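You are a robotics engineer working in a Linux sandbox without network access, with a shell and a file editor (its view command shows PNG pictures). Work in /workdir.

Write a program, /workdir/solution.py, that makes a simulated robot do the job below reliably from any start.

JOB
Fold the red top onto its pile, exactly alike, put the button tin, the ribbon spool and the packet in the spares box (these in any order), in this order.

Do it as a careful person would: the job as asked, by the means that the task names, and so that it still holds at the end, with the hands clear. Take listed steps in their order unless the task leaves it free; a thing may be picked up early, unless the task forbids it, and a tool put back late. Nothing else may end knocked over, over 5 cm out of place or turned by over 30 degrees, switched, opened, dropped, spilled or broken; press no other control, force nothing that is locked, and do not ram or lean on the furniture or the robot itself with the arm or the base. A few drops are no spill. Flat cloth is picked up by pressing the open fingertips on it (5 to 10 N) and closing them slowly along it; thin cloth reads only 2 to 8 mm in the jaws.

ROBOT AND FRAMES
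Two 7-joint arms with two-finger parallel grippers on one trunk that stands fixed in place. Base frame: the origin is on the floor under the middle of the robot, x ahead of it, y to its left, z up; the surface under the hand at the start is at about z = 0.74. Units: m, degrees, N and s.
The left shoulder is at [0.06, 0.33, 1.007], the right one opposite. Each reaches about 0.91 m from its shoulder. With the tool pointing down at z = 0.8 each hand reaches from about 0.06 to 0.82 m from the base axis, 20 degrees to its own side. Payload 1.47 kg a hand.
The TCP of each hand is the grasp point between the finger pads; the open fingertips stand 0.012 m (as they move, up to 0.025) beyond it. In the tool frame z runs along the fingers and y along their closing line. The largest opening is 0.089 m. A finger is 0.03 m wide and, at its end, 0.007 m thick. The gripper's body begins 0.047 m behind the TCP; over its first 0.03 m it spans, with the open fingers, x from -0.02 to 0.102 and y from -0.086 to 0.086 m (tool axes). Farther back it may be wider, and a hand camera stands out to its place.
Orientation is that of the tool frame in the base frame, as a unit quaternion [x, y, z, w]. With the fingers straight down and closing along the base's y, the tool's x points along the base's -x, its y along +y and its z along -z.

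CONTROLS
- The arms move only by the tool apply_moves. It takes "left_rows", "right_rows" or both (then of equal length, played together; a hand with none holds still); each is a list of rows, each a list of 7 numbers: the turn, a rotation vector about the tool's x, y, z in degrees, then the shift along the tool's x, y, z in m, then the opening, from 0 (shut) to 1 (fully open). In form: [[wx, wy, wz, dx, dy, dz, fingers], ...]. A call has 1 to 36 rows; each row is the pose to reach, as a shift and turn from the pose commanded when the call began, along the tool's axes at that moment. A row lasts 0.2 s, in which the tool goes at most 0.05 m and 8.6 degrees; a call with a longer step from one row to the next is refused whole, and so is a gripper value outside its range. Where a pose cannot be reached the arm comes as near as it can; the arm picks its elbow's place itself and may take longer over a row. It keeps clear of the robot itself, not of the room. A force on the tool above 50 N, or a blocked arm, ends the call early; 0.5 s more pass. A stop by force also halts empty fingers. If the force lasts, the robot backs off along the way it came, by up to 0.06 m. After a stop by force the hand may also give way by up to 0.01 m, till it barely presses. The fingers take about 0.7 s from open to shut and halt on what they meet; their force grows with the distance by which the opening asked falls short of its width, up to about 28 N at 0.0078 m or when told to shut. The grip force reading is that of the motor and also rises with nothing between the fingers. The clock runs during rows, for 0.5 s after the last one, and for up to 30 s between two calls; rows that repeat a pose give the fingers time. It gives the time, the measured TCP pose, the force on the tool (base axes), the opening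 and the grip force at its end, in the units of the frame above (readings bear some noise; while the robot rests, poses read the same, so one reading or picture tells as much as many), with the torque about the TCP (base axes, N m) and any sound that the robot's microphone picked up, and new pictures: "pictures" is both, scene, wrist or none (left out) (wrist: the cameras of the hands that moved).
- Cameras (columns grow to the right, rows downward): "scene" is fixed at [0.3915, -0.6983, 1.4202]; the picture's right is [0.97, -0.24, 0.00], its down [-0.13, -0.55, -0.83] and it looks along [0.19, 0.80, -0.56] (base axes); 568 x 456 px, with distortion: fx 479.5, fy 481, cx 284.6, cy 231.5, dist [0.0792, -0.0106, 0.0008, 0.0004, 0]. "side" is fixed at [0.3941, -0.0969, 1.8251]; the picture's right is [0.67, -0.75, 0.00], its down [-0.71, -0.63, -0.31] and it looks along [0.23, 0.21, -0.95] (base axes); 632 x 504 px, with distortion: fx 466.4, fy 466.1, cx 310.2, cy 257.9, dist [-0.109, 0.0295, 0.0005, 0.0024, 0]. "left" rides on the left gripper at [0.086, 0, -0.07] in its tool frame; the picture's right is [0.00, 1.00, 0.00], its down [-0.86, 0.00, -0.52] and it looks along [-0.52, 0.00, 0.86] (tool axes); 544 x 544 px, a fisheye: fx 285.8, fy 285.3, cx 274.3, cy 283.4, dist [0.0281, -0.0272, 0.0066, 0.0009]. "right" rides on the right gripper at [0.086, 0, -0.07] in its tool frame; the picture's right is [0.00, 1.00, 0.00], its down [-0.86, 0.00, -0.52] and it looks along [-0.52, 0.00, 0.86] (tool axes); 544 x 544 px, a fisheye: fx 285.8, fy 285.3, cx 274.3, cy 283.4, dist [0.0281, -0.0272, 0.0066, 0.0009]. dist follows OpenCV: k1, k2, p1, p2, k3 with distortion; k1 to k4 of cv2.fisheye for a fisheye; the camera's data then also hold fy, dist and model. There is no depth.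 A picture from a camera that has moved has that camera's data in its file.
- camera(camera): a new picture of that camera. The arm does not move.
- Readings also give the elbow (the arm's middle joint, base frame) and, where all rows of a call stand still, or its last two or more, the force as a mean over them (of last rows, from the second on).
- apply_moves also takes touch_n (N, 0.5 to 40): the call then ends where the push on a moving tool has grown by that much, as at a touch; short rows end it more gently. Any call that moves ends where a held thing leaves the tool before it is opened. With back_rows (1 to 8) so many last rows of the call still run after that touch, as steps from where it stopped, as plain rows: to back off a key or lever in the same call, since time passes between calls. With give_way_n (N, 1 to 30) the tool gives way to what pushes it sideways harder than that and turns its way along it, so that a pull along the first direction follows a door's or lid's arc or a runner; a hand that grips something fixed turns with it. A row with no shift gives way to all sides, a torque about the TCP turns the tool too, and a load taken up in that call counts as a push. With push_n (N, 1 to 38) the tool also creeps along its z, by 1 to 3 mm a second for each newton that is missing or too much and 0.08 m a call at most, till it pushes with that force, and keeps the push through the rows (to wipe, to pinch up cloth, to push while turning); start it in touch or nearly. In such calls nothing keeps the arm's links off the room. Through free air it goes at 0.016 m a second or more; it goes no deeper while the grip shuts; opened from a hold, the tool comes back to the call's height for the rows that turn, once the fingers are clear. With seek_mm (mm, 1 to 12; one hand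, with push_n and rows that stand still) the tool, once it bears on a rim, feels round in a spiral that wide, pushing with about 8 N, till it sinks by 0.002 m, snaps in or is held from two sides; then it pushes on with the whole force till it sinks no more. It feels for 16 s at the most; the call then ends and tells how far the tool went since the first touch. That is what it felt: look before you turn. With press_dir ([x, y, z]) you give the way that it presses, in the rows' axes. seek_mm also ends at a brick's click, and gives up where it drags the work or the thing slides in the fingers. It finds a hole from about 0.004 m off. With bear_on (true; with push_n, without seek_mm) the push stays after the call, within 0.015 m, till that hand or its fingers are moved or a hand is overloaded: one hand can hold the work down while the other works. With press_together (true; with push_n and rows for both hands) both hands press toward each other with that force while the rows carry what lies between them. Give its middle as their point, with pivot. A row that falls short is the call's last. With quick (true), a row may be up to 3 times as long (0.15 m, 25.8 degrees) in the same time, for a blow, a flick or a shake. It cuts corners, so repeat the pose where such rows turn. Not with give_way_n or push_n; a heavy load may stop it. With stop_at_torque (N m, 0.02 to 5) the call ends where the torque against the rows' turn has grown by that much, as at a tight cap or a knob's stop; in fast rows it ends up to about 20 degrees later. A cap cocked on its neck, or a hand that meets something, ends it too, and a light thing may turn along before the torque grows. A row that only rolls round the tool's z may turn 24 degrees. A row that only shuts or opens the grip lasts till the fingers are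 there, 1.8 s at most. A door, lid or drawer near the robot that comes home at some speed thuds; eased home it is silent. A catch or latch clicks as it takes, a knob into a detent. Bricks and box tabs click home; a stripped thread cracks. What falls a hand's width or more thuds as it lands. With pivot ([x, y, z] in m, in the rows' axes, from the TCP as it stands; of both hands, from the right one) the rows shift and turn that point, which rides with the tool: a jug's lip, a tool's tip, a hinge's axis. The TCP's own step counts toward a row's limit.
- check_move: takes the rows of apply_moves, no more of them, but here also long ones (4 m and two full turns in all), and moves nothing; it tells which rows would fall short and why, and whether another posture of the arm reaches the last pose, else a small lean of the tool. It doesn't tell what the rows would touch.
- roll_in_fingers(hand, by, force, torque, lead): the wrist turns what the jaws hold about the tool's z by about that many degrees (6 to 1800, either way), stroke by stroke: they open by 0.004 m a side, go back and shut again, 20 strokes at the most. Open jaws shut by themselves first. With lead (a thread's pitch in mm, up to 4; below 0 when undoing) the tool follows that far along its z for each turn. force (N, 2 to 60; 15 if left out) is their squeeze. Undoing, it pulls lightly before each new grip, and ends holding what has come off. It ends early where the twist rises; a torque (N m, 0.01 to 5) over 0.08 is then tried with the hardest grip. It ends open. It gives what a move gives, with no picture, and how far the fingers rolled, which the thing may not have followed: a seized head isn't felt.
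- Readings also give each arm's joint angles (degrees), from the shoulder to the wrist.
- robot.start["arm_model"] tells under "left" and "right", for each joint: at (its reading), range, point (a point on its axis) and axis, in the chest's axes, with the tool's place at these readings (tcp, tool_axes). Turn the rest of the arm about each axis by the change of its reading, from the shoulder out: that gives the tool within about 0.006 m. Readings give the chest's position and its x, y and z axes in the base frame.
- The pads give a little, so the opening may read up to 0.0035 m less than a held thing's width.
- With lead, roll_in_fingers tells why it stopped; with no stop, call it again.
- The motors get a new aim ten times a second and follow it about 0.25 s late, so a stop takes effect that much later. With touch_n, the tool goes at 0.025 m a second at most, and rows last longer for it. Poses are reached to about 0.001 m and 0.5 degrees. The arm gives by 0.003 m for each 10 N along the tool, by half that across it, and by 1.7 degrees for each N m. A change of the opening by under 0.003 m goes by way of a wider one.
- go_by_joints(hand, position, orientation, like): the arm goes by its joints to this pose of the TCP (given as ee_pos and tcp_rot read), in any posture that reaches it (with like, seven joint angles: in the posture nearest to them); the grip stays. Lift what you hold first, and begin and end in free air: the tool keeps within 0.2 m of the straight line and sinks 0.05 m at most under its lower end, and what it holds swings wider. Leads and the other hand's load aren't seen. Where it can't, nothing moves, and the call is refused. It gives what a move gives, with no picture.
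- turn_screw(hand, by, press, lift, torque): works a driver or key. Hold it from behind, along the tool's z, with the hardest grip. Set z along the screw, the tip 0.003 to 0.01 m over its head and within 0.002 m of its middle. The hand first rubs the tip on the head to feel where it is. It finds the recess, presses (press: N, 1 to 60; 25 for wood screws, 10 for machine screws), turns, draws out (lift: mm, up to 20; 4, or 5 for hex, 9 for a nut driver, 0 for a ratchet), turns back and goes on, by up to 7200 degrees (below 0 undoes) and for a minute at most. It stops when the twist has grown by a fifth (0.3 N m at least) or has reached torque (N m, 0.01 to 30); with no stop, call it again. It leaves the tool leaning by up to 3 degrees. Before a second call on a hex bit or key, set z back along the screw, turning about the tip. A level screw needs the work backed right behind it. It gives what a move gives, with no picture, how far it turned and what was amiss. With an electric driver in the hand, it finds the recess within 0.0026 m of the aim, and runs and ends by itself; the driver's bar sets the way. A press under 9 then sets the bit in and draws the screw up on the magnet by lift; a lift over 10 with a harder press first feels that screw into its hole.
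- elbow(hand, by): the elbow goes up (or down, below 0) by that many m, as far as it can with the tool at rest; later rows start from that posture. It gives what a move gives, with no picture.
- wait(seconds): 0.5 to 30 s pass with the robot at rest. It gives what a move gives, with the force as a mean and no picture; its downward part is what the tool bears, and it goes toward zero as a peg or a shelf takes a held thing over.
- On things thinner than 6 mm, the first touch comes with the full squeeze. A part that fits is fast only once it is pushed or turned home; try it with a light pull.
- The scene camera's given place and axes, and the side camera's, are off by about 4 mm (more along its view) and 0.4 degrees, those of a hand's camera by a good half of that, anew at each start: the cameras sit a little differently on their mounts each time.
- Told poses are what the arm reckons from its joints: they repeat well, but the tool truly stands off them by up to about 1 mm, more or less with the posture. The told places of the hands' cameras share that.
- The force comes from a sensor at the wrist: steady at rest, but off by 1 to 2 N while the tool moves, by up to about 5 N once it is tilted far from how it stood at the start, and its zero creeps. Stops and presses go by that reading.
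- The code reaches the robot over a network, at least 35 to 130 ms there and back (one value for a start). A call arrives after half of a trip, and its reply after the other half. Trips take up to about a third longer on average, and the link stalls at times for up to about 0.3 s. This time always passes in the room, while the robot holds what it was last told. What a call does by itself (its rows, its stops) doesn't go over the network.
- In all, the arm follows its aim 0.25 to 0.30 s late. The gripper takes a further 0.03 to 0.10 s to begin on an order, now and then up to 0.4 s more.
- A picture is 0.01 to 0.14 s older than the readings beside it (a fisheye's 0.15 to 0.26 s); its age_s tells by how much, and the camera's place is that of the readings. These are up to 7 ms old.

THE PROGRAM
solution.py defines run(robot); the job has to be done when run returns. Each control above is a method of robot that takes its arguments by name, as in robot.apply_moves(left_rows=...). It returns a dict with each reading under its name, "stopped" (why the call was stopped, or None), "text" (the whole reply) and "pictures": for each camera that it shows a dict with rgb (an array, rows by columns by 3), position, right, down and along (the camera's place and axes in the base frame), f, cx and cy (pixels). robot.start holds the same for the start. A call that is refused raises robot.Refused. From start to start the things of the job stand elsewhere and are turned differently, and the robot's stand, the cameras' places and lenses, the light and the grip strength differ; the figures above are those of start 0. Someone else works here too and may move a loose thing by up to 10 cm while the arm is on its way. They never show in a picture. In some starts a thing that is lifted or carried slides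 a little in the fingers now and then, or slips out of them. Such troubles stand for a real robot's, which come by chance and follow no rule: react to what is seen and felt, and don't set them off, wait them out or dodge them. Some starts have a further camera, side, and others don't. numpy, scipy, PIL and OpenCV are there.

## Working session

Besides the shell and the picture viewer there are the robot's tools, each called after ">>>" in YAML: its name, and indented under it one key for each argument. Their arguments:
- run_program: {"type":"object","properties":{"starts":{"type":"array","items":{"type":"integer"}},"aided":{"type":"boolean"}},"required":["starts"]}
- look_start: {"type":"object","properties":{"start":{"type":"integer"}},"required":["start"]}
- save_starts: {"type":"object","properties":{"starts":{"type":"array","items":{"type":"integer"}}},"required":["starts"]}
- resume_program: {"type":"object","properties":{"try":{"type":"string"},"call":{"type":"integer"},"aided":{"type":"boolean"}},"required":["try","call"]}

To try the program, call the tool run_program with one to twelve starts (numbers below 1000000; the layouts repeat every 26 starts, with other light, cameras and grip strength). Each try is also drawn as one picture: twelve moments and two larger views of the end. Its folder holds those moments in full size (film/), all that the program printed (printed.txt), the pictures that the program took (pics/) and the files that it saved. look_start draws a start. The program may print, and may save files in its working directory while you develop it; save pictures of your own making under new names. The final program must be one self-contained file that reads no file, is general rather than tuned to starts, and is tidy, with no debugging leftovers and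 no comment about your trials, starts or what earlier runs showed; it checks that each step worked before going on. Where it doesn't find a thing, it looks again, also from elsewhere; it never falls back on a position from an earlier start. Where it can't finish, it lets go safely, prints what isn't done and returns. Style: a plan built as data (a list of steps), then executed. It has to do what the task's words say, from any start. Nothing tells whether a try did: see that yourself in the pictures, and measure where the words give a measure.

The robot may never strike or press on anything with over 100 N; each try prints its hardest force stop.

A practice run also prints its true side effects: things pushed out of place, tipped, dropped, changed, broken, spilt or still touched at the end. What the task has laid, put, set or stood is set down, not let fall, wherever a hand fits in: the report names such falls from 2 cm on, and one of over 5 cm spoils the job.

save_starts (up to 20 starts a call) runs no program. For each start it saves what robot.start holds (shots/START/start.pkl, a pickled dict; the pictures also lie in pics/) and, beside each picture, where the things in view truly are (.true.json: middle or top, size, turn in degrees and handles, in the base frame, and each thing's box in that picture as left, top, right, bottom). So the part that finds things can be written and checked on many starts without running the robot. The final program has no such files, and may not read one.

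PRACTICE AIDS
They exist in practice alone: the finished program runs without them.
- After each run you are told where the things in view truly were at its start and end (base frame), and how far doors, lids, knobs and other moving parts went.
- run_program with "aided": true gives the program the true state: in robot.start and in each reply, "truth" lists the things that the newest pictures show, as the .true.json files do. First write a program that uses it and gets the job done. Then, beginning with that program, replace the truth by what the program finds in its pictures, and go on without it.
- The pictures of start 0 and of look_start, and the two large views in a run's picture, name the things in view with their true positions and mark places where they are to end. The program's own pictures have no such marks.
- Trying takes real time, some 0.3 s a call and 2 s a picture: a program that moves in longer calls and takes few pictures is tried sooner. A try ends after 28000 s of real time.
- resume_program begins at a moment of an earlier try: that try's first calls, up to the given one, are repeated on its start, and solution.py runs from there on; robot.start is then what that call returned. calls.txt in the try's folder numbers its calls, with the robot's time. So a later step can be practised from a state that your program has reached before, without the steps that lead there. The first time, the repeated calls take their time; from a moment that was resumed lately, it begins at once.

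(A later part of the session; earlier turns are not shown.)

```bash
cd /workdir/dev; cat c2_cloth.py x1.py; cat keys.py hook.py
```

```text
V = dict(left=45, right=215)


class Flat:
    """A top that lies flat: u runs from its neck to its hem, v to the left of its middle line."""

    def __init__(self, patch, first=0.16, last=0.05):
        far = np.percentile(patch[:, 0], 97)
        cuts = np.arange(far - first, far - last, 0.01)
        sides = np.array([np.percentile(patch[abs(patch[:, 0] - x) < 0.002, 1], [0, 100]) for x in cuts])
        slope, middle = np.polyfit(cuts, sides.mean(1), 1)
        self.angle = math.degrees(math.atan(slope))
        self.u, self.v = unit(self.angle), unit(self.angle + 90)
        self.origin = np.array([0, middle])
        u, v = self.own(patch).T
        neck = u[abs(v) < 0.08].min()
        self.origin = self.at(neck, 0)
        self.length = u[abs(v) < 0.08].max() - neck
        self.half = float(np.median(sides[:, 1] - sides[:, 0])) / 2

    def at(self, u, v):
        return self.origin + u * self.u + v * self.v

    def own(self, points):
        return (points - self.origin) @ np.array([self.u, self.v]).T


class Job:
    def __init__(self, robot):
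        self.arms = Arms(robot)
        self.table = Table(self.arms)

    def note(self, *a):
        pass

    def cloth(self, x, z=0.004):
        picture = self.arms.look("left", (x, self.middle))
        patches = [patch for patch in red_patches(picture, TABLE + z) if length(patch.mean(0) - self.table.pile.xy) > 0.2]
        self.note("look")
        if not patches:
            raise Trouble("the red top isn't in view")
        return patches[0]

    def nip(self, grips, opening=0.5, height=0.004):
        """Pinch cloth. For each hand: where the inner finger stays, the way to the outer one, yaw and lean."""
        def over(rise):
            poses = {}
            for hand, (anchor, outward, yaw, lean) in grips.items():
                state = reach(hand, anchor + outward * opening * JAW / 2, TABLE + rise, yaw, lean, opening, True)
                state[2] += clearance(state)
                poses[hand] = state
            return poses

        self.arms.move(over(0.14), over(height + 0.016), {**over(height), "rows": 2})
        self.note("near")
        self.arms.move({"rows": 3, **{hand: pose() for hand in grips}},
                       {"rows": 5, **{hand: pose(grip[0], grip=0) for hand, grip in grips.items()}}, push_n=6)
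        self.note("shut")
        if min(map(self.arms.width, grips)) < 0.0008:
            raise Slipped("the fingers closed on nothing")

    def release(self, ways, opening=0.35, sweep=0.025):
        """Open with the inner finger still, stroke the pinched edge out flat, and rise."""
        start = {hand: self.arms.state[hand] for hand in ways}

        def away(distance, rise):
            return {hand: reach(hand, start[hand][:2] + way * distance, start[hand][2] + rise, start[hand][3],
                                start[hand][4:6], opening) for hand, way in ways.items()}

        gap = opening * JAW / 2
        self.arms.move({**away(0, 0), "rows": 1}, {**away(gap + sweep, 0.004), "rows": 3}, away(gap + sweep, 0.1))
        self.note("open")

    def spread(self):
        arms = self.arms
        picture = arms.look("left", self.heap - (0.06, 0))
        near, far = heap_ends(min(red_patches(picture), key=lambda patch: length(patch.mean(0) - self.heap)))
        line = heading(far - near)
        along, across = unit(line), unit(line + 90)
        grips = {"left": (near + 0.031 * unit(line + 48) + 0.015 * unit(line - 42), unit(line + 225), line + 135, 20 * unit(line - 45)),
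                 "right": (far - 0.032 * along + 0.01 * across, unit(line + 8), line + 98, 20 * unit(line + 98))}
        arms.move({hand: reach(hand, grip[0] + 0.03 * grip[1] + (0, 0.1 * SIDE[hand]), 0.95, grip[2], grip[3], 0.5)
                   for hand, grip in grips.items()})
        self.nip(grips)

        def both(centre, z, half, share=1.0):
            turn = -(90 + line) * share
            return {hand: reach(hand, centre + SIDE[hand] * half * unit(line + 180 + turn), z,
                                (1 - share) * grips[hand][2] + share * V[hand], (1 - share) * grips[hand][3])
                    for hand in HANDS}

        centre = (near + far) / 2
        hang = np.array([self.neck + 0.26, self.middle])
        arms.move(both(centre, 0.86, 0.11, 0.05), both(centre, 1.0, 0.15, 0.3), both((centre + hang) / 2, 1.12, 0.19, 0.75),
                  both(hang, 1.14, 0.214))
        slack = (arms.force("right") - arms.force("left"))[1]
        pulls = [slack]
        for half in np.arange(0.224, 0.27, 0.007):
            arms.move(both(hang, 1.14, half))
            pulls.append((arms.force("right") - arms.force("left"))[1])
            if (arms.force("right") - arms.force("left"))[1] > min(slack, 2) + 2.5:
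                break
        self.note("taut", half, np.round(pulls, 1))
        points = [both(np.array([self.neck + x, self.middle]), TABLE + z, half - V["slack"]) for x, z in (
            (0.43, 0.385), (0.43, 0.35), (0.33, 0.275), (0.22, 0.16), (0.125, 0.05), (0.1, 0.008))]
        arms.move(*points, speed=0.2)
        self.note("laid")
        self.release({"left": unit(90), "right": unit(-90)}, sweep=0.005)

    def turn_over(self):
        patch = self.cloth(self.neck + 0.24)
        top = Flat(patch)
        self.note("flat", top.origin, top.angle, top.length, top.half)
        if top.length > 0.39:
            return
        grips = {hand: (farthest(patch, unit(top.angle + 40 * side)) - 0.016 * top.u - 0.028 * side * top.v,
                        side * top.v, 180 + top.angle, np.zeros(2)) for hand, side in SIDE.items()}
        self.nip(grips)
        page = top.length - 0.016

        def both(u, z):
            return {hand: reach(hand, anchor + (u - page) * top.u, TABLE + z, yaw, min(0, 130 * u - 5) * top.u) for hand, (anchor, _, yaw, _) in grips.items()}

        self.arms.move(*[both(page * u, page * z) for u, z in V["peel"]], speed=0.2)
        self.note("peeled", "scene")
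        self.arms.move(*[both(page * u, page * z) for u, z in V["back"]], both(page + V["drag"], 0.006), speed=0.2)
        self.note("back")
        self.release({hand: side * top.v for hand, side in SIDE.items()}, sweep=0.005)

    def fold_in(self, side, anchor, target, rise, sweep):
        top = self.top
        outward, yaw = side * top.v, 180 + top.angle
        self.nip({"left": (anchor, outward, yaw, np.zeros(2))})
        self.arms.move(*[{"left": reach("left", anchor + (target - anchor) * share, TABLE + 0.013 + height * rise, yaw, 30 * share * outward)}
                         for share, height in ((0.4, 1), (0.56, 1), (1, 0))])
        self.note("folded")
        self.release({"left": -outward}, sweep=sweep)

    def fold_sleeves(self, patch):
        top = self.top
        for side in (-1, 1):
            points = top.own(patch) * (1, side)
            points = points[points[:, 0] < 0.26]
            u, v = points[abs(points[:, 1] - points[:, 1].max() + 0.033) < 0.003].mean(0)
            self.fold_in(side, top.at(u, side * v), top.at(u + V['down'], side * (2 * V['edge'] - v)), 0.72 * (v - V['edge']), V['sweep'])

    def fold_seams(self, patch):
        top = self.top
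        for side in (-1, 1):
            points = top.own(patch) * (1, side)
            u = top.length - V['station']
            v = points[abs(points[:, 0] - u) < 0.01, 1].max()
            if V['along']:
                yaw, out = 180 + 90 * side + top.angle, side * top.v
                self.nip({"left": (top.at(u - 0.012, side * (v - 0.012)), top.u, yaw, -10 * out)}, 0.4)
                self.arms.move(*[{"left": reach("left", top.at(u - 0.012, side * w), TABLE + z, yaw, lean * out)}
                                 for w, z, lean in ((0.1, 0.055, 0), (0.07, 0.055, 20), (V['target'], 0.016, 30))])
                self.arms.move({"left": pose(grip=0.25), "rows": 3}, {"left": pose(top.at(u - 0.012, side * (V['target'] - 0.03)), 0.8)})
            else:
                self.fold_in(side, top.at(u, side * (v - V['hbite'])), top.at(u, side * V['target']), V['rise'], V['hsweep'])

    def fold_sides(self):
        patch = self.cloth(self.neck + 0.28)
        top = self.top = Flat(patch)
        self.note("flat", top.origin, top.angle, top.length, top.half)
        if top.length < 0.35:
            raise Trouble("not flat")
        for part in V['order']:
            getattr(self, 'fold_' + part)(patch)
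            patch = self.cloth(self.neck + 0.28)
        return patch

def pair(centre,z,angle,apart,pitch=0,grip=KEEP,tilt=12):
    return {hand: reach(hand, centre + apart * side * unit(angle + 90), z, 180 + 90 * side + angle,
                        -tilt * side * unit(angle + 90) + pitch * unit(angle), grip) for hand, side in SIDE.items()}
def nip2(J,centre,angle,ap,out,opening,height):
    v=unit(angle+90); grips={h:(centre+ap*s*v,out*unit(angle),180+90*s+angle,-12*s*v) for h,s in SIDE.items()}
    G={h:reach(h,g[0]+0.05*SIDE[h]*v,0.95,g[2],g[3],opening) for h,g in grips.items()}
    J.arms.move({'left':G['left']}); J.arms.settle('right',G['right'])
    J.nip(grips,opening,height)
def strip(J,patch):
    top=J.top=Flat(patch,0.34,0.06); own=top.own(patch)
    end=own[abs(own[:,0]-top.length+0.035)<0.005,1]; mid=(end.min()+end.max())/2
    hem=np.median([own[abs(own[:,1]-mid-v)<0.003,0].max() for v in(-0.04,0,0.04)])
    J.note('strip',top.origin,top.angle,hem,mid,np.array([np.ptp(own[abs(own[:,0]-hem+d)<0.004,1]) for d in(0.36,0.3,0.2,0.1,0.03)]))
    return top,hem,mid,np.ptp(end)/2
def halve(J,patch):
    A=J.arms; top,hem,mid,half=strip(J,patch); L=hem-V['flap']; b=0.03; r=V['flap']-b
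    P=[(top.at(L+r*u+0.012*(u<0),mid*(1+u)/2),TABLE+0.012+z,p) for u,z,p in((0.2,0.75*r,0),(-0.15,0.8*r,0),(-0.85,0.035,0),(-1,0.014,0))]
    if V['single']:
        yaw=270+top.angle if V['single']==1 else 180+top.angle
        if V['single']==1: J.nip({'left':(top.at(hem-b,mid),top.u,yaw,np.zeros(2))},0.5,0.005)
        else: J.nip({'left':(top.at(hem-0.022,mid),np.zeros(2),yaw,np.zeros(2))},0.75,0.005)
        A.move(*[{'left':reach('left',c,z,yaw)} for c,z,p in P],speed=0.15); J.note('halved'); J.release({'left':-top.u},sweep=0.02)
    else:
        ap=max(0.052,half-0.022); nip2(J,top.at(hem-b,mid),top.angle,ap,1,0.5,0.005)
        A.move(*[pair(c,z,top.angle,ap) for c,z,p in P],speed=0.15); J.note('halved'); J.release({h:-top.u for h in HANDS},sweep=0.02)
def packet(patch,way=1):
    mid=np.median(patch[:,1]); cuts=np.arange(-0.05,0.051,0.01)
    k,x=np.polyfit(cuts,[way*(way*patch[abs(patch[:,1]-mid-c)<0.002,0]).max() for c in cuts],1); ang=-math.degrees(math.atan(k))
    u,v=unit(ang),unit(ang+90); U,Vv=(patch-(x,mid))@u*-way,(patch-(x,mid))@v
    row=Vv[abs(U-0.025)<0.004]
    return (x,mid)+(row.min()+row.max())/2*v,ang,U.max(),np.ptp(row)
def carry(J,patch,bite=0.034):
    A=J.arms; P=J.table.pile; end,ang,L,Wd=packet(patch); J.note('packet',end,ang,L,Wd); ang=J.top.angle; u=unit(ang); ap=max(0.052,Wd/2-V['inset'])
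    nip2(J,end-bite*u,ang,ap,1,0.55,0.007)
    H=0.215
    A.move(pair(end-0.07*u,0.80,ang,ap),pair(end-0.7*L*u,TABLE+0.85*H,ang,ap),pair(end-0.7*L*u,P.level+H+0.03,ang,ap),speed=0.18); J.note('hang','scene')
    a=P.angle; w=unit(a); far=P.xy+0.1145*w
    A.move(pair(far+0.035*w,P.level+H+0.025,a,ap),speed=0.2); J.note('over','scene')
    A.move(*[pair(far-x*w,P.level+z,a,ap) for x,z in((-0.035,H-0.012),(0.03,H-0.03),(0.11,H-0.095),(0.178,0.04),(0.195,0.018))],speed=0.12); J.note('down')
    J.release({h:-w for h in HANDS},sweep=0.012)
    A.move({"left":pose((0.42,0.05),1.02,220,(0,0)),"right":reach('right',P.xy-(0,0.05),1.0,130)})
    A.look("right",P.xy-(0.02,0),1.05); J.note("end","scene")
KEYS={0: [0.356, 0.1631, 1.0895], 1: [0.3544, 0.1657, 1.1039], 2: [0.4296, 0.1724, 1.0508], 3: [0.4327, 0.1648, 1.0261], 4: [0.3789, 0.0988, 1.1095], 5: [0.4421, 0.1374, 1.0354], 6: [0.377, 0.1055, 1.0805], 7: [0.3995, 0.2343, 1.0706], 8: [0.3839, 0.2584, 1.0794], 9: [0.4401, 0.2769, 1.0298], 10: [0.365, 0.1423, 1.0885], 11: [0.4129, 0.209, 1.09], 12: [0.4345, 0.1577, 1.0385], 13: [0.3529, 0.1697, 1.1046], 14: [0.3768, 0.1098, 1.0746], 15: [0.3737, 0.1153, 1.1052], 16: [0.4092, 0.2159, 1.0469], 17: [0.3673, 0.1351, 1.1046], 18: [0.3825, 0.26, 1.0662], 19: [0.453, 0.2116, 1.0634], 20: [0.4081, 0.2188, 1.0586], 21: [0.4441, 0.2668, 1.0131], 22: [0.3985, 0.2354, 1.0766], 23: [0.3531, 0.1686, 1.0985], 24: [0.4517, 0.2719, 1.0894], 25: [0.4012, 0.2315, 1.0439]}
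import time, traceback
def log(*a):
    with open('log.txt','a') as f: print(*[np.round(v,3).tolist() if isinstance(v,(float,np.ndarray)) else v for v in a],file=f)
class Spy:
    def __init__(s,robot): s.r=robot; s.truth=robot.start.get('truth'); s.start=robot.start; s.Refused=robot.Refused; s.fresh=False; s.t0=time.time(); s.text=''
    def __getattr__(s,name):
        def call(**k):
            r=getattr(s.r,name)(**k)
            if r.get('truth'): s.truth=r['truth']; s.fresh|=name=='camera'
            if name=='apply_moves':
                t=[l for l in r['text'].split('\n') if l.strip() and not l.startswith(('left_','right_','chest','time'))]
                t=' '.join(t)
                if 'reach' in t or 'short' in t or (r['stopped'] and 'as was asked' not in t): log('   TEXT',t[:260],r['left_joint angles'],r['right_joint angles'])
            return r
        return call
def note(self,tag,*a):
    A=self.arms; S=A.robot; r=A.reading
    for cam in ('scene','side'):
        if any(isinstance(x,str) and x==cam for x in a): S.camera(camera=cam)
    log(f"[{tag}] {r['time']:.0f}/{time.time()-S.t0:.0f}",*[f"{h[0]}:{np.round(A.state[h][:3],3).tolist()} y{A.state[h][3]:.0f} l{np.round(A.state[h][4:6]).astype(int).tolist()} Fz{A.force(h)[2]:.0f} w{A.width(h)*1000:.1f} j{r[h+'_joint angles'][2]:.0f}".replace(', ',',') for h in HANDS if A.width(h)<0.08],*a)
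    if S.fresh:
        S.fresh=False; o=[]
        for t in S.truth:
            if isinstance(self,Table):
                for th in [self.box,*self.spares]:
                    if th.name==t['name'] and 'centre' in t and th.xy is not None and getattr(th,'score',None) is not None:
                        o.append(f"{th.name[-4:]} {th.score:.2f} {np.round((th.xy-t['centre'][:2])*1000).astype(int)}"+(f"a{wrap(th.angle-t['yaw'],90):.0f}" if len(th.size)>1 else '')+(f" t{t['tilt']}" if t['tilt'] else '')); th.score=None
            elif t['name']=='red top': log('   top',str(t['own_corners']).replace(' ',''),'neck',t['neck'],'open',t['lies_open'],'z',t['top_z'])
        if o: log('   ',' | '.join(o))
Job.note=Table.note=note
def which(robot): return min(KEYS,key=lambda k:np.linalg.norm(np.array(KEYS[k])-robot.start['left_ee_pos']))
def run(robot):
    try: main(Spy(robot))
    except Exception: log(traceback.format_exc()[-400:]); print('failed')
```

```bash
cd /workdir/dev; cat e11.py e12.py; cat show.py mk.sh
```

```text
V.update(slack=0.004,pitch=0,drag=0.04,sweep=0.012,edge=0.083,down=0.0,left=60,right=220,order=('sleeves','seams'),station=0.05,hbite=0.03,target=0.062,rise=0.036,hsweep=0.025,along=False,flap=0.21,single=0,inset=0.022)
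V.update(peel=[(0.8,0.2),(0.0,0.45),(-0.5,0.8)],back=[(0,0.95),(0.5,0.6)])
B_=dict(order=('seams','sleeves'),hbite=0.026,target=0.045,rise=0.04,hsweep=0.03)
P_=dict(peel=[(0.8,0.2),(0.0,0.45),(-0.5,0.9)],back=[(0,1.03),(0.5,0.65)])
VAR={3:{},19:dict(P_,station=0.1,target=0.06),5:dict(target=0.045,rise=0.045,single=1),6:dict(B_),10:dict(B_,**P_,station=0.11),2:dict(B_,along=True,target=0.035),
 4:dict(B_,single=2,drag=0.06),12:dict(edge=0.075,single=2,order=('sleeves',)),14:dict(P_,edge=0.075,down=-0.015),8:dict(B_,station=0.03),22:dict(along=True,target=0.04),18:dict(P_,edge=0.088,station=0.14,target=0.055)}
def attempt(f,*a):
    for i in range(4):
        try: return f(*a)
        except Trouble as e:
            log('TROUBLE',e); A=f.__self__.arms
            A.move({h:pose(grip=min(1,A.width(h)/JAW+0.15)) for h in HANDS},{'left':pose(),'rows':2}); A.rise(0.9)
def main(robot):
    s=which(robot); V.update(VAR[s]); log(s,VAR[s])
    J=Job(robot); A=J.arms; T=J.table
    A.settle('right',parked('right')); A.settle('left',parked('left'))
    pic=A.look('left',(0.45,0.25))
    J.near,left=table_edges(pic); J.middle=min(left-0.29,0.225); J.neck=max(0.27,J.near-0.01)
    T.find_pile()
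    J.heap=max((p.mean(0) for p in red_patches(pic)),key=lambda c:length(c-T.pile.xy))
    def taken(xy,m): return (xy[...,1]>J.middle-0.255-m)|(np.linalg.norm(xy-J.heap,axis=-1)<0.17+m)|(np.linalg.norm(xy-(J.neck+0.14,J.middle-0.24),axis=-1)<0.11+m)
    attempt(T.clear,taken)
    try:
        J.spread(); J.turn_over(); p=J.fold_sides()
        halve(J,p); carry(J,J.cloth(J.neck+0.19,0.014))
    except Exception:
        log(traceback.format_exc()[-300:]); A.move({h:pose(grip=0.5) for h in HANDS}); A.rise(1.0)
    for t in T.spares: attempt(T.put_away,t.name)
V.update(slack=0.004,left=60,right=220)
def peel(J,patch,top,out,back,so=0.2,sb=0.2):
    A=J.arms
    grips={h:(farthest(patch,unit(top.angle+40*s))-0.016*top.u-0.028*s*top.v,s*top.v,180+top.angle,np.zeros(2)) for h,s in SIDE.items()}
    J.nip(grips)
    def both(u,z): return {h:reach(h,a+u*top.u,TABLE+z,yaw,np.clip(150*(u+0.28),-25,0)*top.u) for h,(a,_,yaw,_) in grips.items()}
    A.move(*[both(*p) for p in out],speed=so,quick=so>0.24); J.note('peeled','scene')
    A.move(*[both(*p) for p in back[:-1]],{**both(*back[-1]),'speed':0.2},speed=sb,quick=sb>0.24); J.note('back')
    J.release({h:s*top.v for h,s in SIDE.items()},sweep=0.005)
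def stroke(J,patch,top,pin,push,vs,grip,z=0.004):
    A=J.arms
    if pin:
        P=reach('right',top.at(top.length-0.04,-0.04),TABLE+0.004,150,(8,20),0.0); P[2]+=clearance(P)
        A.move({'left':reach('left',top.at(0.08,0.1),0.95,top.angle+(180 if grip else 270))})
        A.move({'right':pose(P[:2],0.86,P[3],P[4:6],0)},{'right':P})
        A.move({'right':pose(),'rows':3},push_n=5,bear_on=True); J.note('pinned')
    for v in vs:
        yaw=top.angle+(180 if grip else 270)
        def at(u,h,lean):
            S=reach('left',top.at(u,v),TABLE+h,yaw,lean*top.u,grip); S[2]+=clearance(S); return {'left':S}
        l0=20 if grip and pin else 0; u0=0.095 if push else 0.135
        A.move(at(u0,0.1,l0),at(u0,0.02,l0),{**at(u0,z+0.002*push,l0),'rows':2}); J.note('set')
        A.move({'left':pose(),'rows':2},at(0,z+0.002*push,0),at(-0.11,z+0.002*push,-15 if grip else 0),speed=0.08,**({'push_n':2} if push else {})); J.note('stroked')
        A.move({'left':pose(z=0.84)})
def two(J,patch,top,pinch):
    A=J.arms; a=top.angle; g=0.4*pinch
    G=pair(top.at(0.12,0),0.95,a,0.12,grip=g); A.move({'left':G['left']}); A.settle('right',G['right'])
    def at(u,h,grip,p=0):
        G=pair(top.at(u,0),TABLE+h,a,0.066,p,grip)
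        for S in G.values(): S[2]+=clearance(S)
        return G
    if pinch:
        A.move(at(0.105,0.05,g),{**at(0.105,0.0045,g),'rows':3},{**at(0.08,0.0045,0),'rows':6}); J.note('shut')
        A.move(at(0.02,0.06,0),at(-0.02,0.06,0,-10),at(-0.085,0.008,0,-20),speed=0.12); J.note('over')
        J.release({h:-top.u for h in HANDS},sweep=0.015)
    else:
        A.move(at(0.135,0.05,0),{**at(0.135,0.004,0),'rows':3}); J.note('set')
        A.move(at(0,0.004,0),at(-0.1,0.004,0,-15),speed=0.08); J.note('stroked')
OUT=[(-0.06,0.06),(-0.29,0.13),(-0.435,0.24)]; BACK=[(-0.29,0.28),(-0.145,0.175),(0.03,0.006)]
def H(h,d=0.04): return [(-0.06,0.06),(-0.29,0.13),(-0.42,0.24),(-0.44,h)],[(d-h+0.05,h),(d-h/2+0.03,h/2),(d+0.02,0.006)]
VAR={3:(stroke,True,True,(0,),1.0),5:(stroke,False,False,(0,),1.0),6:(two,False),10:(stroke,True,True,(-0.062,0.062),0.0),19:(two,True),17:(stroke,True,False,(-0.062,0.062),0.0),
 2:(peel,OUT,BACK,0.72),4:(peel,[(-0.06,0.05),(-0.29,0.08),(-0.46,0.16)],[(-0.42,0.24)]+BACK,0.72),12:(peel,*H(0.34)),14:(peel,*H(0.37)),11:(peel,*H(0.39,0.02)),15:(peel,*H(0.35),0.2,0.7)}
def main(robot):
    s=which(robot); log(s,VAR[s][0].__name__,VAR[s][1:])
    J=Job(robot); A=J.arms; T=J.table
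    A.settle('right',parked('right')); A.settle('left',parked('left'))
    pic=A.look('left',(0.45,0.25))
    J.near,left=table_edges(pic); J.middle=min(left-0.29,0.225); J.neck=0.3+0.02*(VAR[s][0] is not peel)
    T.pile=Thing('p',(1,),0,0); T.pile.xy=np.array([0.36,-0.35])
    J.heap=max((p.mean(0) for p in red_patches(pic)),key=lambda c:c[1])
    J.spread(); patch=J.cloth(J.neck+0.24); top=Flat(patch); J.note("flat",top.origin,top.angle,top.length,top.half)
    try: VAR[s][0](J,patch,top,*VAR[s][1:])
    except Exception: log(traceback.format_exc()[-300:]); A.move({h:pose(grip=0.5) for h in HANDS})
    top=Flat(J.cloth(J.neck+0.26)); J.note("flat",top.origin,top.angle,top.length,top.half)
"""show.py RUN : b.png = on-pile pictures ; a.png = cloth stages (chosen indices)"""
import sys,glob,re,subprocess,os
from geo import *; from mont import mont; from fin import fin,br,PILES
run=sys.argv[1]; D=sorted(glob.glob(f'/workdir/runs/{run}_start*'),key=lambda d:int(d.split('start')[1]))
if len(sys.argv)>3: D=[d for d in D if d.split('start')[1] in sys.argv[3].split(',')]
idx=[int(i) for i in sys.argv[2].split(',')]
F=[];A=[];L=[]
for d in D:
    s=int(d.split('start')[1]); P=PILES[s%26]
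    r=[f for f in sorted(glob.glob(d+'/pics/*_right.png'))[1:] if np.linalg.norm(np.array(json.load(open(f[:-3]+'json'))['position'][:2])-(P[0]+0.066,P[1]))<0.04]
    if len(r)>1: F.append(r[-1])
    l=[f for f in sorted(glob.glob(d+'/pics/*_left.png'))[2:] if json.load(open(f[:-3]+'json'))['position'][2]>1.15]
    for i in idx:
        w=int(os.environ.get('W',300)); res=0.6/w
        if -len(l)<=i<len(l):
            p=load(l[i]); y=p['position'][1]; A.append(grid(br(ortho(p,z=0.745,x0=0.2,x1=0.8,y0=y-0.3,y1=y+0.3,res=res)[...,::-1]),0.8,y+0.3,res)); L.append(f'{s} {l[i][-12:-9]}')
        else: A.append(np.zeros((w,w,3),np.uint8)); L.append(str(s))
mont(A,'/workdir/dev/a.png',(1800//w)//len(idx)*len(idx),w,L)
if F: mont([fin(f) for f in F],'/workdir/dev/b.png',min(len(F),6 if len(F)>10 else 5),300 if len(F)>10 else 340,[f.split('/')[-3]+' '+f.split('/')[-1][:3] for f in F])
cd /workdir/dev; cat c1_base.py c1b_things.py c3_spares.py c2_cloth.py keys.py hook.py x1.py $1 > ../solution.py
```

View /workdir/dev/a.png

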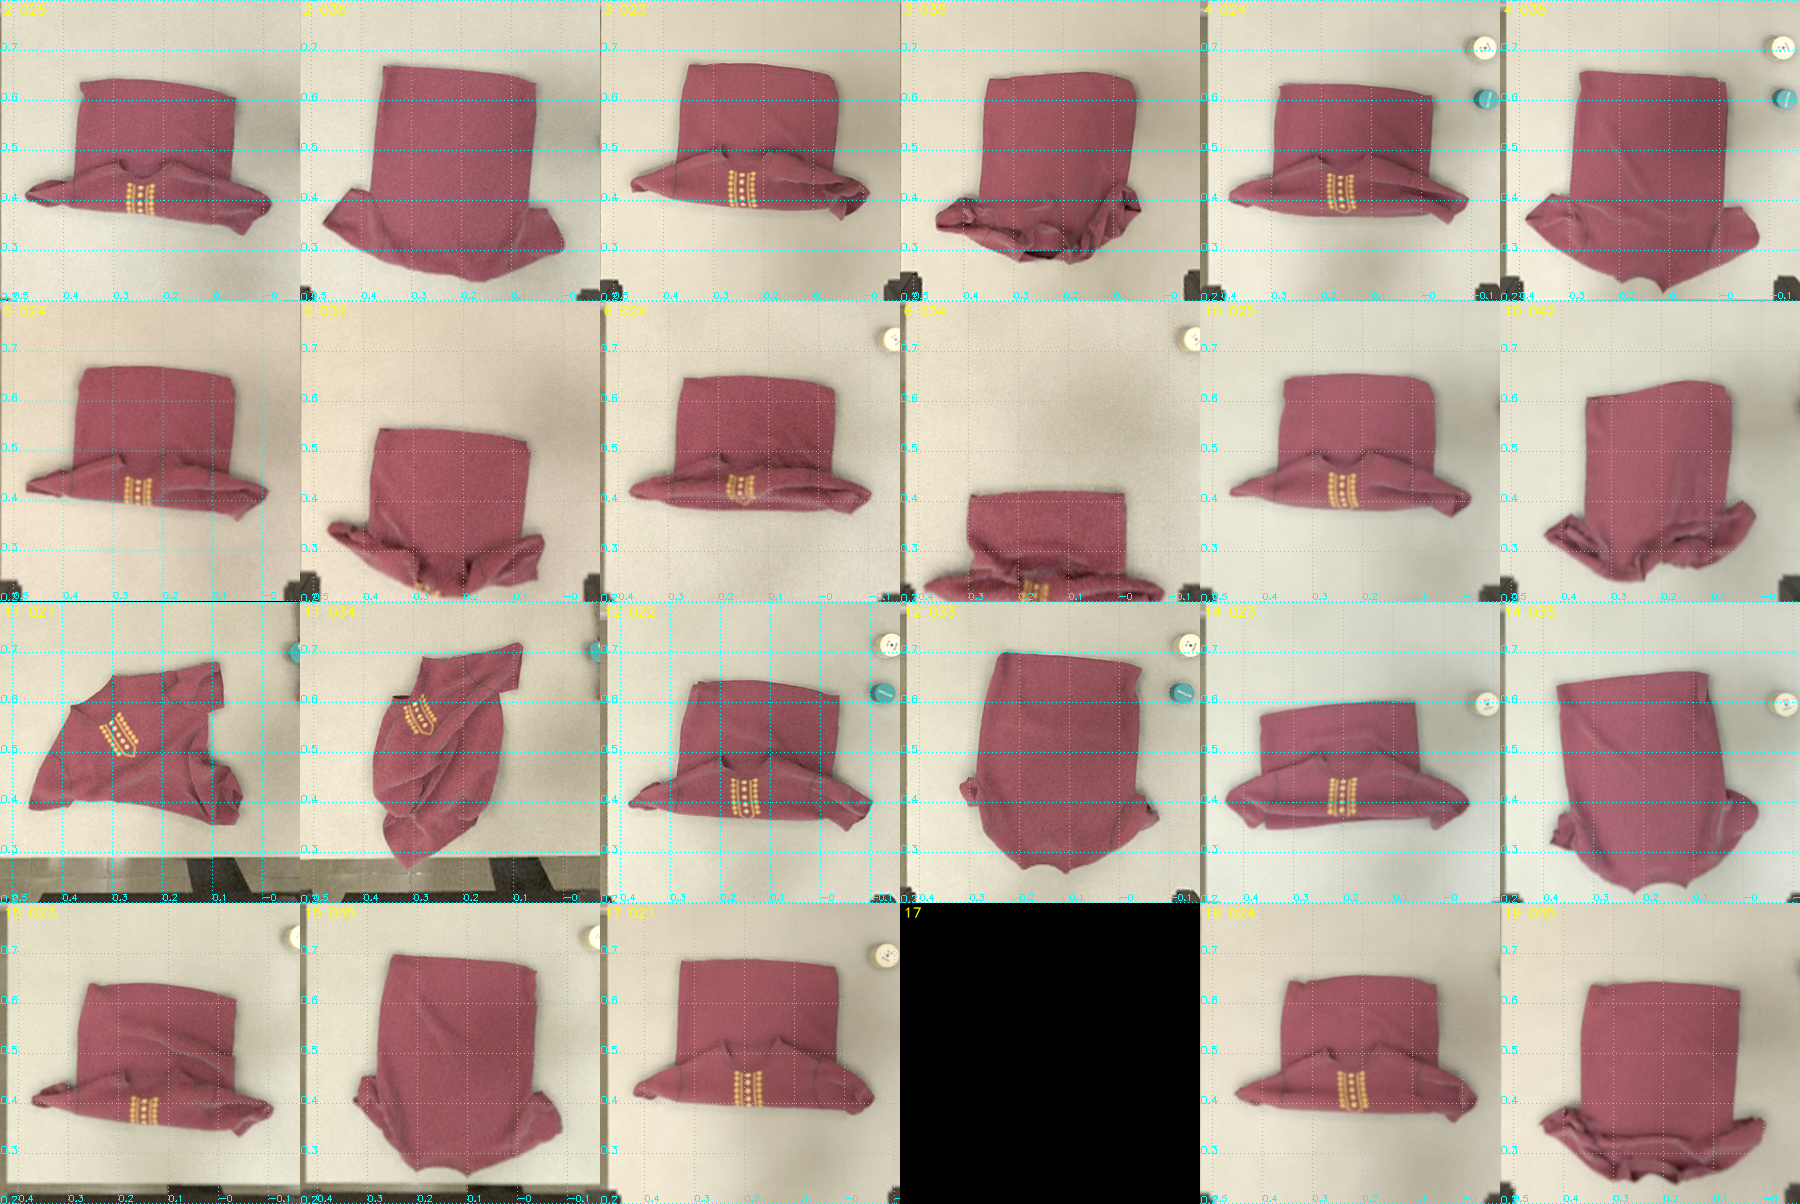

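```bash
cd /workdir/runs; for s in 2 4 12 14 15 11 17; do echo "== $s"; cut -c1-260 015_start$s/log.txt; done; grep -h taut 015_start{3,5,6,10,19}/log.txt | cut -c100-
```

```text
== 2
2 peel ([(-0.06, 0.06), (-0.29, 0.13), (-0.435, 0.24)], [(-0.29, 0.28), (-0.145, 0.175), (0.03, 0.006)], 0.72)
[near] 16/45 l:[0.304,0.12,0.747] y151 l[17,-10] Fz0 w44.5 j-86 r:[0.509,0.194,0.747] y114 l[-8,18] Fz0 w44.5 j16
   top [[0.384,0.084,0.741],[0.393,0.156,0.741],[0.505,0.185,0.741],[0.311,0.128,0.741]] neck [0.441, 0.238, 0.745] open 0.2 z 0.851
[shut] 18/115 l:[0.318,0.135,0.748] y151 l[18,-10] Fz7 w4.4 j-87 r:[0.488,0.188,0.748] y114 l[-8,19] Fz6 w3.6 j16
[taut] 25/300 l:[0.56,0.463,1.14] y60 l[0,0] Fz-0 w3.6 j-59 r:[0.56,-0.013,1.14] y220 l[7,4] Fz-0 w3.2 j27 0.238 [1.5, 2.1, 3.6, 5.8]
[laid] 30/402 l:[0.4,0.459,0.748] y60 l[0,0] Fz2 w3.6 j-87 r:[0.4,-0.009,0.748] y220 l[0,0] Fz4 w2.9 j25
[open] 33/470 l:[0.4,0.48,0.848] y60 l[0,0] Fz0 w31.6 j-71 r:[0.4,-0.03,0.848] y220 l[0,0] Fz0 w30.8 j29
[look] 39/485
   top [[0.637,0.366,0.747],[0.604,0.061,0.742],[0.391,-0.004,0.744],[0.423,0.467,0.743]] neck [0.472, 0.232, 0.746] open 0.63 z 0.77
[flat] 39/485 [0.365, 0.226] -3.537 0.275 0.155
[near] 43/504 l:[0.617,0.357,0.743] y176 l[0,0] Fz0 w44.5 j-11 r:[0.588,0.066,0.743] y176 l[0,0] Fz6 w44.9 j18
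[shut] 45/548 l:[0.617,0.336,0.743] y176 l[0,0] Fz5 w4.0 j-10 r:[0.589,0.087,0.743] y177 l[0,0] Fz7 w3.6 j18
[peeled] 47/594 l:[0.181,0.362,0.98] y176 l[-23,1] Fz0 w4.0 j-8 r:[0.155,0.115,0.98] y176 l[-23,1] Fz-0 w3.2 j35 scene
   top [[0.205,0.359,0.979],[0.171,0.112,0.969],[0.182,0.016,0.756],[0.212,0.472,0.741]] neck [0.256, 0.228, 0.742] open 0.36 z 1.003
[back] 51/648 l:[0.645,0.333,0.746] y176 l[0,0] Fz3 w4.0 j-8 r:[0.619,0.086,0.746] y176 l[0,0] Fz5 w3.2 j18
[open] 55/694 l:[0.647,0.354,0.846] y176 l[0,0] Fz0 w30.8 j-9 r:[0.618,0.065,0.846] y176 l[0,0] Fz-0 w31.2 j19
[look] 58/704
   top [[0.67,0.356,0.753],[0.633,0.059,0.742],[0.324,0.009,0.75],[0.35,0.467,0.755]] neck [0.261, 0.235, 0.742] open 0.92 z 0.767
[flat] 58/704 [0.246, 0.24] -5.298 0.416 0.157
== 4
4 peel ([(-0.06, 0.05), (-0.29, 0.08), (-0.46, 0.16)], [(-0.42, 0.24), (-0.29, 0.28), (-0.145, 0.175), (0.03, 0.006)], 0.72)
[near] 17/69 l:[0.403,-0.066,0.747] y165 l[19,-5] Fz2 w44.4 j21 r:[0.581,0.054,0.747] y128 l[-12,16] Fz0 w44.8 j10
   top [[0.484,-0.084,0.741],[0.476,-0.012,0.741],[0.577,0.044,0.741],[0.403,-0.059,0.741]] neck [0.502, 0.079, 0.745] open 0.2 z 0.851
[shut] 19/138 l:[0.41,-0.046,0.747] y165 l[20,-5] Fz5 w3.8 j20 r:[0.564,0.044,0.747] y128 l[-12,16] Fz5 w2.8 j10
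[taut] 26/357 l:[0.56,0.377,1.14] y60 l[0,0] Fz-0 w3.5 j-23 r:[0.56,-0.099,1.14] y220 l[0,0] Fz-0 w2.8 j18 0.238 [3.7, 2.0, 2.7, 5.1]
[laid] 31/464 l:[0.4,0.373,0.748] y60 l[0,0] Fz3 w3.2 j-23 r:[0.4,-0.095,0.748] y220 l[0,0] Fz1 w2.8 j19
[open] 34/526 l:[0.4,0.394,0.848] y60 l[0,0] Fz0 w31.1 j-23 r:[0.4,-0.116,0.848] y220 l[0,0] Fz0 w30.8 j20
[look] 39/537
   top [[0.626,0.283,0.75],[0.603,-0.017,0.742],[0.397,-0.076,0.743],[0.409,0.362,0.746]] neck [0.479, 0.145, 0.746] open 0.61 z 0.771
[flat] 39/537 [0.366, 0.144] -2.758 0.264 0.155
[near] 43/550 l:[0.61,0.274,0.743] y177 l[0,0] Fz2 w44.4 j0 r:[0.591,-0.012,0.743] y177 l[0,0] Fz4 w45.1 j15
[shut] 45/587 l:[0.609,0.256,0.743] y178 l[0,0] Fz7 w3.5 j0 r:[0.592,0.008,0.743] y177 l[0,0] Fz6 w3.5 j15
[peeled] 48/631 l:[0.149,0.274,0.9] y177 l[-25,1] Fz0 w3.5 j2 r:[0.132,0.032,0.9] y177 l[-25,1] Fz-0 w3.5 j31 scene
   top [[0.165,0.274,0.89],[0.143,0.029,0.891],[0.254,-0.06,0.749],[0.278,0.364,0.757]] neck [0.205, 0.143, 0.742] open 0.4 z 0.923
[back] 52/698 l:[0.639,0.25,0.746] y177 l[0,0] Fz2 w3.5 j-0 r:[0.622,0.009,0.746] y177 l[0,0] Fz4 w3.5 j14
[open] 56/735 l:[0.64,0.271,0.846] y177 l[0,0] Fz0 w30.8 j-1 r:[0.621,-0.012,0.846] y177 l[0,0] Fz-0 w30.8 j15
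[look] 61/744
   top [[0.652,0.279,0.744],[0.631,-0.006,0.741],[0.32,-0.066,0.747],[0.357,0.366,0.752]] neck [0.237, 0.156, 0.742] open 0.91 z 0.765
[flat] 61/744 [0.223, 0.159] -3.849 0.429 0.15
== 12
12 peel ([(-0.06, 0.06), (-0.29, 0.13), (-0.42, 0.24), (-0.44, 0.34)], [(-0.25000000000000006, 0.34), (-0.1, 0.17), (0.06, 0.006)])
[near] 16/48 l:[0.314,-0.107,0.747] y163 l[19,-6] Fz1 w44.9 j31 r:[0.497,0.007,0.747] y126 l[-12,16] Fz1 w44.4 j13
   top [[0.397,-0.13,0.741],[0.393,-0.057,0.741],[0.497,-0.007,0.741],[0.317,-0.101,0.741]] neck [0.424, 0.032, 0.745] open 0.2 z 0.851
[shut] 18/101 l:[0.32,-0.089,0.747] y163 l[19,-6] Fz5 w3.7 j30 r:[0.478,-0.004,0.747] y126 l[-11,16] Fz6 w3.2 j14
[taut] 25/254 l:[0.56,0.37,1.14] y60 l[0,0] Fz-1 w3.7 j-30 r:[0.56,-0.092,1.14] y220 l[2,1] Fz-0 w3.2 j19 0.231 [1.0, 2.6, 3.9]
[laid] 30/352 l:[0.4,0.366,0.748] y60 l[0,0] Fz3 w3.7 j-30 r:[0.4,-0.088,0.748] y220 l[0,0] Fz4 w2.8 j20
[open] 32/396 l:[0.4,0.387,0.848] y60 l[0,0] Fz-0 w30.8 j-32 r:[0.4,-0.109,0.848] y220 l[0,0] Fz0 w30.8 j22
[look] 37/407
   top [[0.64,0.244,0.745],[0.613,-0.033,0.742],[0.399,-0.08,0.746],[0.401,0.36,0.742]] neck [0.489, 0.14, 0.746] open 0.63 z 0.77
[flat] 37/407 [0.365, 0.141] -6.071 0.277 0.154
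[near] 41/424 l:[0.619,0.242,0.743] y174 l[0,0] Fz4 w43.9 j-7 r:[0.595,-0.027,0.743] y174 l[0,0] Fz5 w44.9 j17
[shut] 43/468 l:[0.619,0.224,0.744] y174 l[0,0] Fz6 w3.9 j-6 r:[0.597,-0.007,0.743] y174 l[0,0] Fz5 w3.9 j17
[peeled] 47/544 l:[0.18,0.266,1.08] y174 l[-24,3] Fz-1 w3.7 j-3 r:[0.16,0.042,1.08] y174 l[-24,3] Fz1 w3.9 j28 scene
   top [[0.197,0.264,1.081],[0.177,0.039,1.07],[0.116,-0.007,0.806],[0.143,0.315,0.819]] neck [0.199, 0.153, 0.742] open 0.21 z 1.109
[back] 51/597 l:[0.677,0.214,0.746] y174 l[0,0] Fz4 w3.7 j-6 r:[0.657,-0.011,0.746] y174 l[0,0] Fz3 w3.9 j14
[open] 54/631 l:[0.679,0.234,0.846] y174 l[0,0] Fz0 w30.8 j-7 r:[0.655,-0.032,0.846] y174 l[0,0] Fz0 w30.8 j15
[look] 58/640
   top [[0.695,0.227,0.748],[0.666,-0.04,0.747],[0.371,-0.061,0.747],[0.429,0.294,0.752]] neck [0.272, 0.148, 0.742] open 0.85 z 0.774
[flat] 58/640 [0.262, 0.137] -3.589 0.431 0.156
== 14
14 peel ([(-0.06, 0.06), (-0.29, 0.13), (-0.42, 0.24), (-0.44, 0.37)], [(-0.28, 0.37), (-0.11499999999999999, 0.185), (0.06, 0.006)])
[near] 16/48 l:[0.332,0.042,0.747] y158 l[19,-7] Fz3 w44.7 j61 r:[0.524,0.142,0.747] y121 l[-10,17] Fz0 w44.7 j15
   top [[0.413,0.019,0.741],[0.414,0.092,0.741],[0.521,0.135,0.741],[0.336,0.053,0.741]] neck [0.45, 0.179, 0.745] open 0.2 z 0.851
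[shut] 18/110 l:[0.342,0.061,0.748] y158 l[19,-8] Fz6 w3.6 j59 r:[0.505,0.136,0.748] y121 l[-10,18] Fz5 w3.1 j15
[taut] 24/292 l:[0.56,0.411,1.14] y60 l[0,0] Fz-0 w3.1 j-49 r:[0.56,-0.037,1.14] y220 l[5,3] Fz-0 w3.1 j23 0.224 [5.2, 9.9]
[laid] 29/406 l:[0.4,0.407,0.748] y60 l[0,0] Fz2 w3.1 j-50 r:[0.4,-0.033,0.748] y220 l[0,0] Fz2 w2.9 j25
[open] 31/457 l:[0.4,0.428,0.848] y60 l[0,0] Fz0 w31.2 j-45 r:[0.4,-0.054,0.848] y220 l[0,0] Fz0 w30.7 j29
[look] 38/470
   top [[0.574,0.357,0.747],[0.601,0.057,0.742],[0.395,-0.038,0.744],[0.407,0.42,0.749]] neck [0.494, 0.19, 0.746] open 0.59 z 0.775
[flat] 38/470 [0.357, 0.187] 8.225 0.242 0.157
[near] 42/484 l:[0.556,0.356,0.743] y188 l[0,0] Fz0 w44.5 j-9 r:[0.58,0.065,0.743] y188 l[0,0] Fz5 w44.5 j21
[shut] 44/527 l:[0.56,0.335,0.743] y188 l[0,0] Fz6 w3.6 j-8 r:[0.577,0.086,0.743] y188 l[0,0] Fz6 w3.6 j20
[peeled] 49/598 l:[0.124,0.271,1.11] y188 l[-24,-3] Fz-1 w3.6 j-2 r:[0.142,0.024,1.11] y188 l[-24,-3] Fz-0 w3.6 j31 scene
   top [[0.146,0.275,1.109],[0.157,0.025,1.101],[0.102,-0.048,0.844],[0.148,0.34,0.828]] neck [0.114, 0.151, 0.751] open 0.19 z 1.138
[back] 53/653 l:[0.619,0.342,0.746] y188 l[0,0] Fz4 w3.6 j-12 r:[0.637,0.096,0.746] y188 l[3,2] Fz2 w3.6 j18
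[open] 56/684 l:[0.616,0.363,0.846] y188 l[0,0] Fz-0 w31.7 j-14 r:[0.639,0.076,0.846] y188 l[3,2] Fz0 w31.7 j19
[look] 61/694
   top [[0.634,0.373,0.748],[0.655,0.069,0.754],[0.385,-0.017,0.753],[0.327,0.373,0.741]] neck [0.234, 0.169, 0.742] open 0.89 z 0.776
[flat] 61/694 [0.227, 0.169] 7.099 0.429 0.156
== 15
15 peel ([(-0.06, 0.06), (-0.29, 0.13), (-0.42, 0.24), (-0.44, 0.35)], [(-0.26, 0.35), (-0.10499999999999998, 0.175), (0.06, 0.006)], 0.2, 0.7)
[near] 16/49 l:[0.349,-0.117,0.747] y169 l[20,-4] Fz2 w44.6 j27 r:[0.516,0.017,0.747] y132 l[-14,15] Fz1 w44.3 j12
   top [[0.436,-0.124,0.741],[0.421,-0.053,0.741],[0.518,0.012,0.741],[0.353,-0.107,0.741]] neck [0.439, 0.04, 0.745] open 0.21 z 0.851
[shut] 18/116 l:[0.352,-0.096,0.748] y169 l[20,-4] Fz5 w3.6 j26 r:[0.502,0.004,0.748] y132 l[-13,15] Fz6 w3.2 j13
[taut] 26/288 l:[0.56,0.374,1.14] y60 l[0,0] Fz-0 w3.6 j-27 r:[0.56,-0.102,1.14] y220 l[0,0] Fz0 w3.2 j19 0.238 [1.4, 2.0, 2.7, 4.6]
[laid] 30/377 l:[0.4,0.37,0.748] y60 l[0,0] Fz3 w3.6 j-26 r:[0.4,-0.098,0.748] y220 l[0,0] Fz3 w3.2 j20
[open] 33/419 l:[0.4,0.391,0.848] y60 l[0,0] Fz-0 w31.0 j-28 r:[0.4,-0.119,0.848] y220 l[0,0] Fz0 w31.3 j21
[look] 38/430
   top [[0.641,0.249,0.746],[0.611,-0.033,0.741],[0.395,-0.083,0.757],[0.411,0.356,0.744]] neck [0.462, 0.134, 0.746] open 0.63 z 0.776
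[flat] 38/430 [0.353, 0.128] -1.094 0.285 0.154
[near] 41/446 l:[0.62,0.251,0.743] y179 l[0,0] Fz5 w44.6 j-3 r:[0.591,-0.026,0.743] y179 l[0,0] Fz5 w45.4 j18
[shut] 44/486 l:[0.622,0.232,0.745] y179 l[0,0] Fz7 w3.6 j-3 r:[0.591,-0.005,0.744] y179 l[0,0] Fz6 w3.6 j17
[peeled] 48/562 l:[0.18,0.237,1.09] y179 l[-24,0] Fz-0 w3.6 j0 r:[0.151,0.004,1.09] y179 l[-24,0] Fz-0 w3.6 j25 scene
   top [[0.2,0.234,1.079],[0.17,0.0,1.078],[0.099,-0.039,0.806],[0.122,0.281,0.818]] neck [0.163, 0.132, 0.725] open 0.19 z 1.11
[back] 51/604 l:[0.68,0.228,0.746] y179 l[0,0] Fz4 w3.6 j-4 r:[0.651,-0.005,0.746] y179 l[0,0] Fz2 w3.6 j14
[open] 55/650 l:[0.68,0.248,0.846] y179 l[0,0] Fz-0 w31.0 j-4 r:[0.651,-0.026,0.846] y179 l[0,0] Fz0 w31.7 j14
[look] 61/661
   top [[0.699,0.24,0.742],[0.668,-0.031,0.742],[0.345,-0.067,0.748],[0.418,0.313,0.75]] neck [0.269, 0.151, 0.742] open 0.89 z 0.773
[flat] 61/661 [0.261, 0.141] -4.056 0.429 0.154
== 11
11 peel ([(-0.06, 0.06), (-0.29, 0.13), (-0.42, 0.24), (-0.44, 0.39)], [(-0.32, 0.39), (-0.14500000000000002, 0.195), (0.04, 0.006)])
[near] 17/67 l:[0.402,0.114,0.747] y158 l[19,-8] Fz0 w44.1 j29 r:[0.568,0.184,0.748] y121 l[-13,22] Fz4 w44.8 j12
   top [[0.486,0.084,0.741],[0.489,0.157,0.741],[0.593,0.2,0.741],[0.408,0.118,0.741]] neck [0.523, 0.244, 0.745] open 0.2 z 0.843
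[shut] 19/148 l:[0.412,0.133,0.748] y158 l[19,-8] Fz6 w3.2 j26 r:[0.578,0.199,0.753] y121 l[-13,22] Fz6 w4.0 j11
[taut] 25/300 l:[0.56,0.449,1.14] y60 l[0,0] Fz-0 w3.2 j-28 r:[0.56,0.001,1.14] y220 l[7,4] Fz-1 w2.9 j17 0.224 [8.4, 13.1]
[laid] 30/410 l:[0.4,0.445,0.748] y60 l[0,0] Fz3 w3.2 j-25 r:[0.4,0.005,0.748] y220 l[0,0] Fz3 w2.9 j17
[open] 34/459 l:[0.4,0.466,0.848] y60 l[0,0] Fz0 w31.2 j-25 r:[0.4,-0.016,0.848] y220 l[0,0] Fz0 w30.4 j20
[look] 38/471
   top [[0.49,0.141,0.741],[0.438,0.077,0.759],[0.681,0.096,0.752],[0.401,0.437,0.747]] neck [0.619, 0.329, 0.742] open 0.61 z 0.781
[flat] 38/471 [0.369, 0.312] -18.544 0.346 0.149
[near] 42/489 l:[0.634,0.295,0.743] y161 l[0,0] Fz3 w44.8 j2 r:[0.663,0.098,0.746] y161 l[15,-5] Fz6 w44.5 j9
[shut] 45/532 l:[0.629,0.276,0.743] y161 l[0,0] Fz6 w3.6 j3 r:[0.67,0.12,0.747] y161 l[15,-5] Fz7 w4.4 j9
[peeled] 49/631 l:[0.21,0.414,1.13] y161 l[-23,8] Fz0 w3.6 j-0 r:[0.253,0.259,1.13] y161 l[-20,17] Fz0 w4.0 j35 scene
   top [[0.175,0.39,0.721],[0.254,0.23,0.839],[0.276,0.252,1.118],[0.204,0.445,0.883]] neck [0.199, 0.429, 1.135] open 0.15 z 1.147
[back] 54/695 l:[0.665,0.261,0.746] y161 l[0,0] Fz8 w3.6 j6 r:[0.708,0.106,0.746] y161 l[15,10] Fz9 w4.0 j16
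[open] 58/734 l:[0.672,0.281,0.846] y161 l[0,0] Fz0 w30.8 j6 r:[0.701,0.086,0.846] y161 l[15,10] Fz0 w31.2 j17
[look] 63/745
   top [[0.268,0.319,0.735],[0.482,0.147,0.745],[0.719,0.084,0.752],[0.455,0.349,0.748]] neck [0.647, 0.278, 0.741] open 0.59 z 0.786
[flat] 63/745 [0.279, 0.34] -19.614 0.492 0.117
== 17
17 stroke (True, False, (-0.062, 0.062), 0.0)
[near] 16/43 l:[0.341,-0.075,0.747] y170 l[20,-3] Fz3 w44.8 j32 r:[0.508,0.063,0.747] y133 l[-14,15] Fz0 w44.5 j13
   top [[0.426,-0.082,0.741],[0.411,-0.011,0.741],[0.508,0.053,0.741],[0.343,-0.065,0.741]] neck [0.43, 0.081, 0.745] open 0.21 z 0.851
[shut] 18/110 l:[0.348,-0.055,0.748] y170 l[20,-4] Fz5 w3.5 j31 r:[0.492,0.052,0.748] y133 l[-14,15] Fz5 w2.9 j14
[taut] 23/294 l:[0.58,0.411,1.14] y60 l[0,0] Fz-0 w3.2 j-36 r:[0.58,-0.037,1.14] y220 l[7,4] Fz-1 w2.9 j20 0.224 [-0.1, 2.7]
[laid] 28/406 l:[0.42,0.407,0.748] y60 l[0,0] Fz2 w3.2 j-36 r:[0.42,-0.033,0.748] y220 l[0,0] Fz4 w2.9 j19
[open] 30/449 l:[0.42,0.428,0.848] y60 l[0,0] Fz-0 w31.4 j-40 r:[0.42,-0.054,0.848] y220 l[0,0] Fz-0 w30.7 j22
[look] 35/461
   top [[0.686,0.326,0.751],[0.663,0.031,0.742],[0.419,-0.025,0.752],[0.43,0.405,0.742]] neck [0.519, 0.188, 0.746] open 0.68 z 0.769
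[flat] 35/461 [0.395, 0.181] -2.447 0.291 0.158
[pinned] 42/496 r:[0.643,0.129,0.744] y150 l[8,20] Fz5 w0.0 j16
   TEXT left hand out of reach, approached as far as the arm can: row 5 (row 5: the arm would meet the other arm; short by 0.009 m and 0.0 degrees) left joints allow a turn about the tool's z of: [90.0, 0.0] [28.3, 14.1, -4.3, 116.7, 0.7, 49.3, 111.4] [24.9, 5
l0),at(u0,0.02,l0),{**at(u0,z+0.002*push,l0),'rows':2}); J.note('set')
    ~~~~~~^^^^^^^^^^^^^^^^^^^^^^^^^^^^^^^^^^^^^^^^^^^^^^^^^^^^^^^^^^^^^^^^^^
  File "solution.py", line 159, in move
    raise Trouble(stopped or "a hand fell short of its pose")
<run_path>.Trouble: a hand fell short of its pose

   TEXT left joints allow a turn about the tool's z of: [90.0, -60.0] right joints allow a turn about the tool's z of: [110.0, -260.0] stops so far: 1 stopped in row 4 (right hand): the arm was blocked (hand on the other arm); the commanded pose is now the mea
))
  File "solution.py", line 188, in look
    self.rise(0.9)
    ~~~~~~~~~^^^^^
  File "solution.py", line 175, in rise
    self.move(low)
    ~~~~~~~~~^^^^^
  File "solution.py", line 159, in move
    raise Trouble(stopped or "a hand fell short of its pose")
<run_path>.Trouble: stopped in row 4 (right hand): the arm was blocked (hand on the other arm); the commanded pose is now the measured one

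3.1 j24 0.231 [1.7, 2.9, 4.8]
2.8 j21 0.238 [0.4, 1.5, 2.5, 3.7]
.9 j20 0.245 [1.1, 1.9, 2.9, 3.6, 5.4]
2.8 j21 0.238 [1.7, 2.3, 3.4, 6.2]
w2.9 j25 0.238 [1.5, 2.2, 3.8, 6.4]
```

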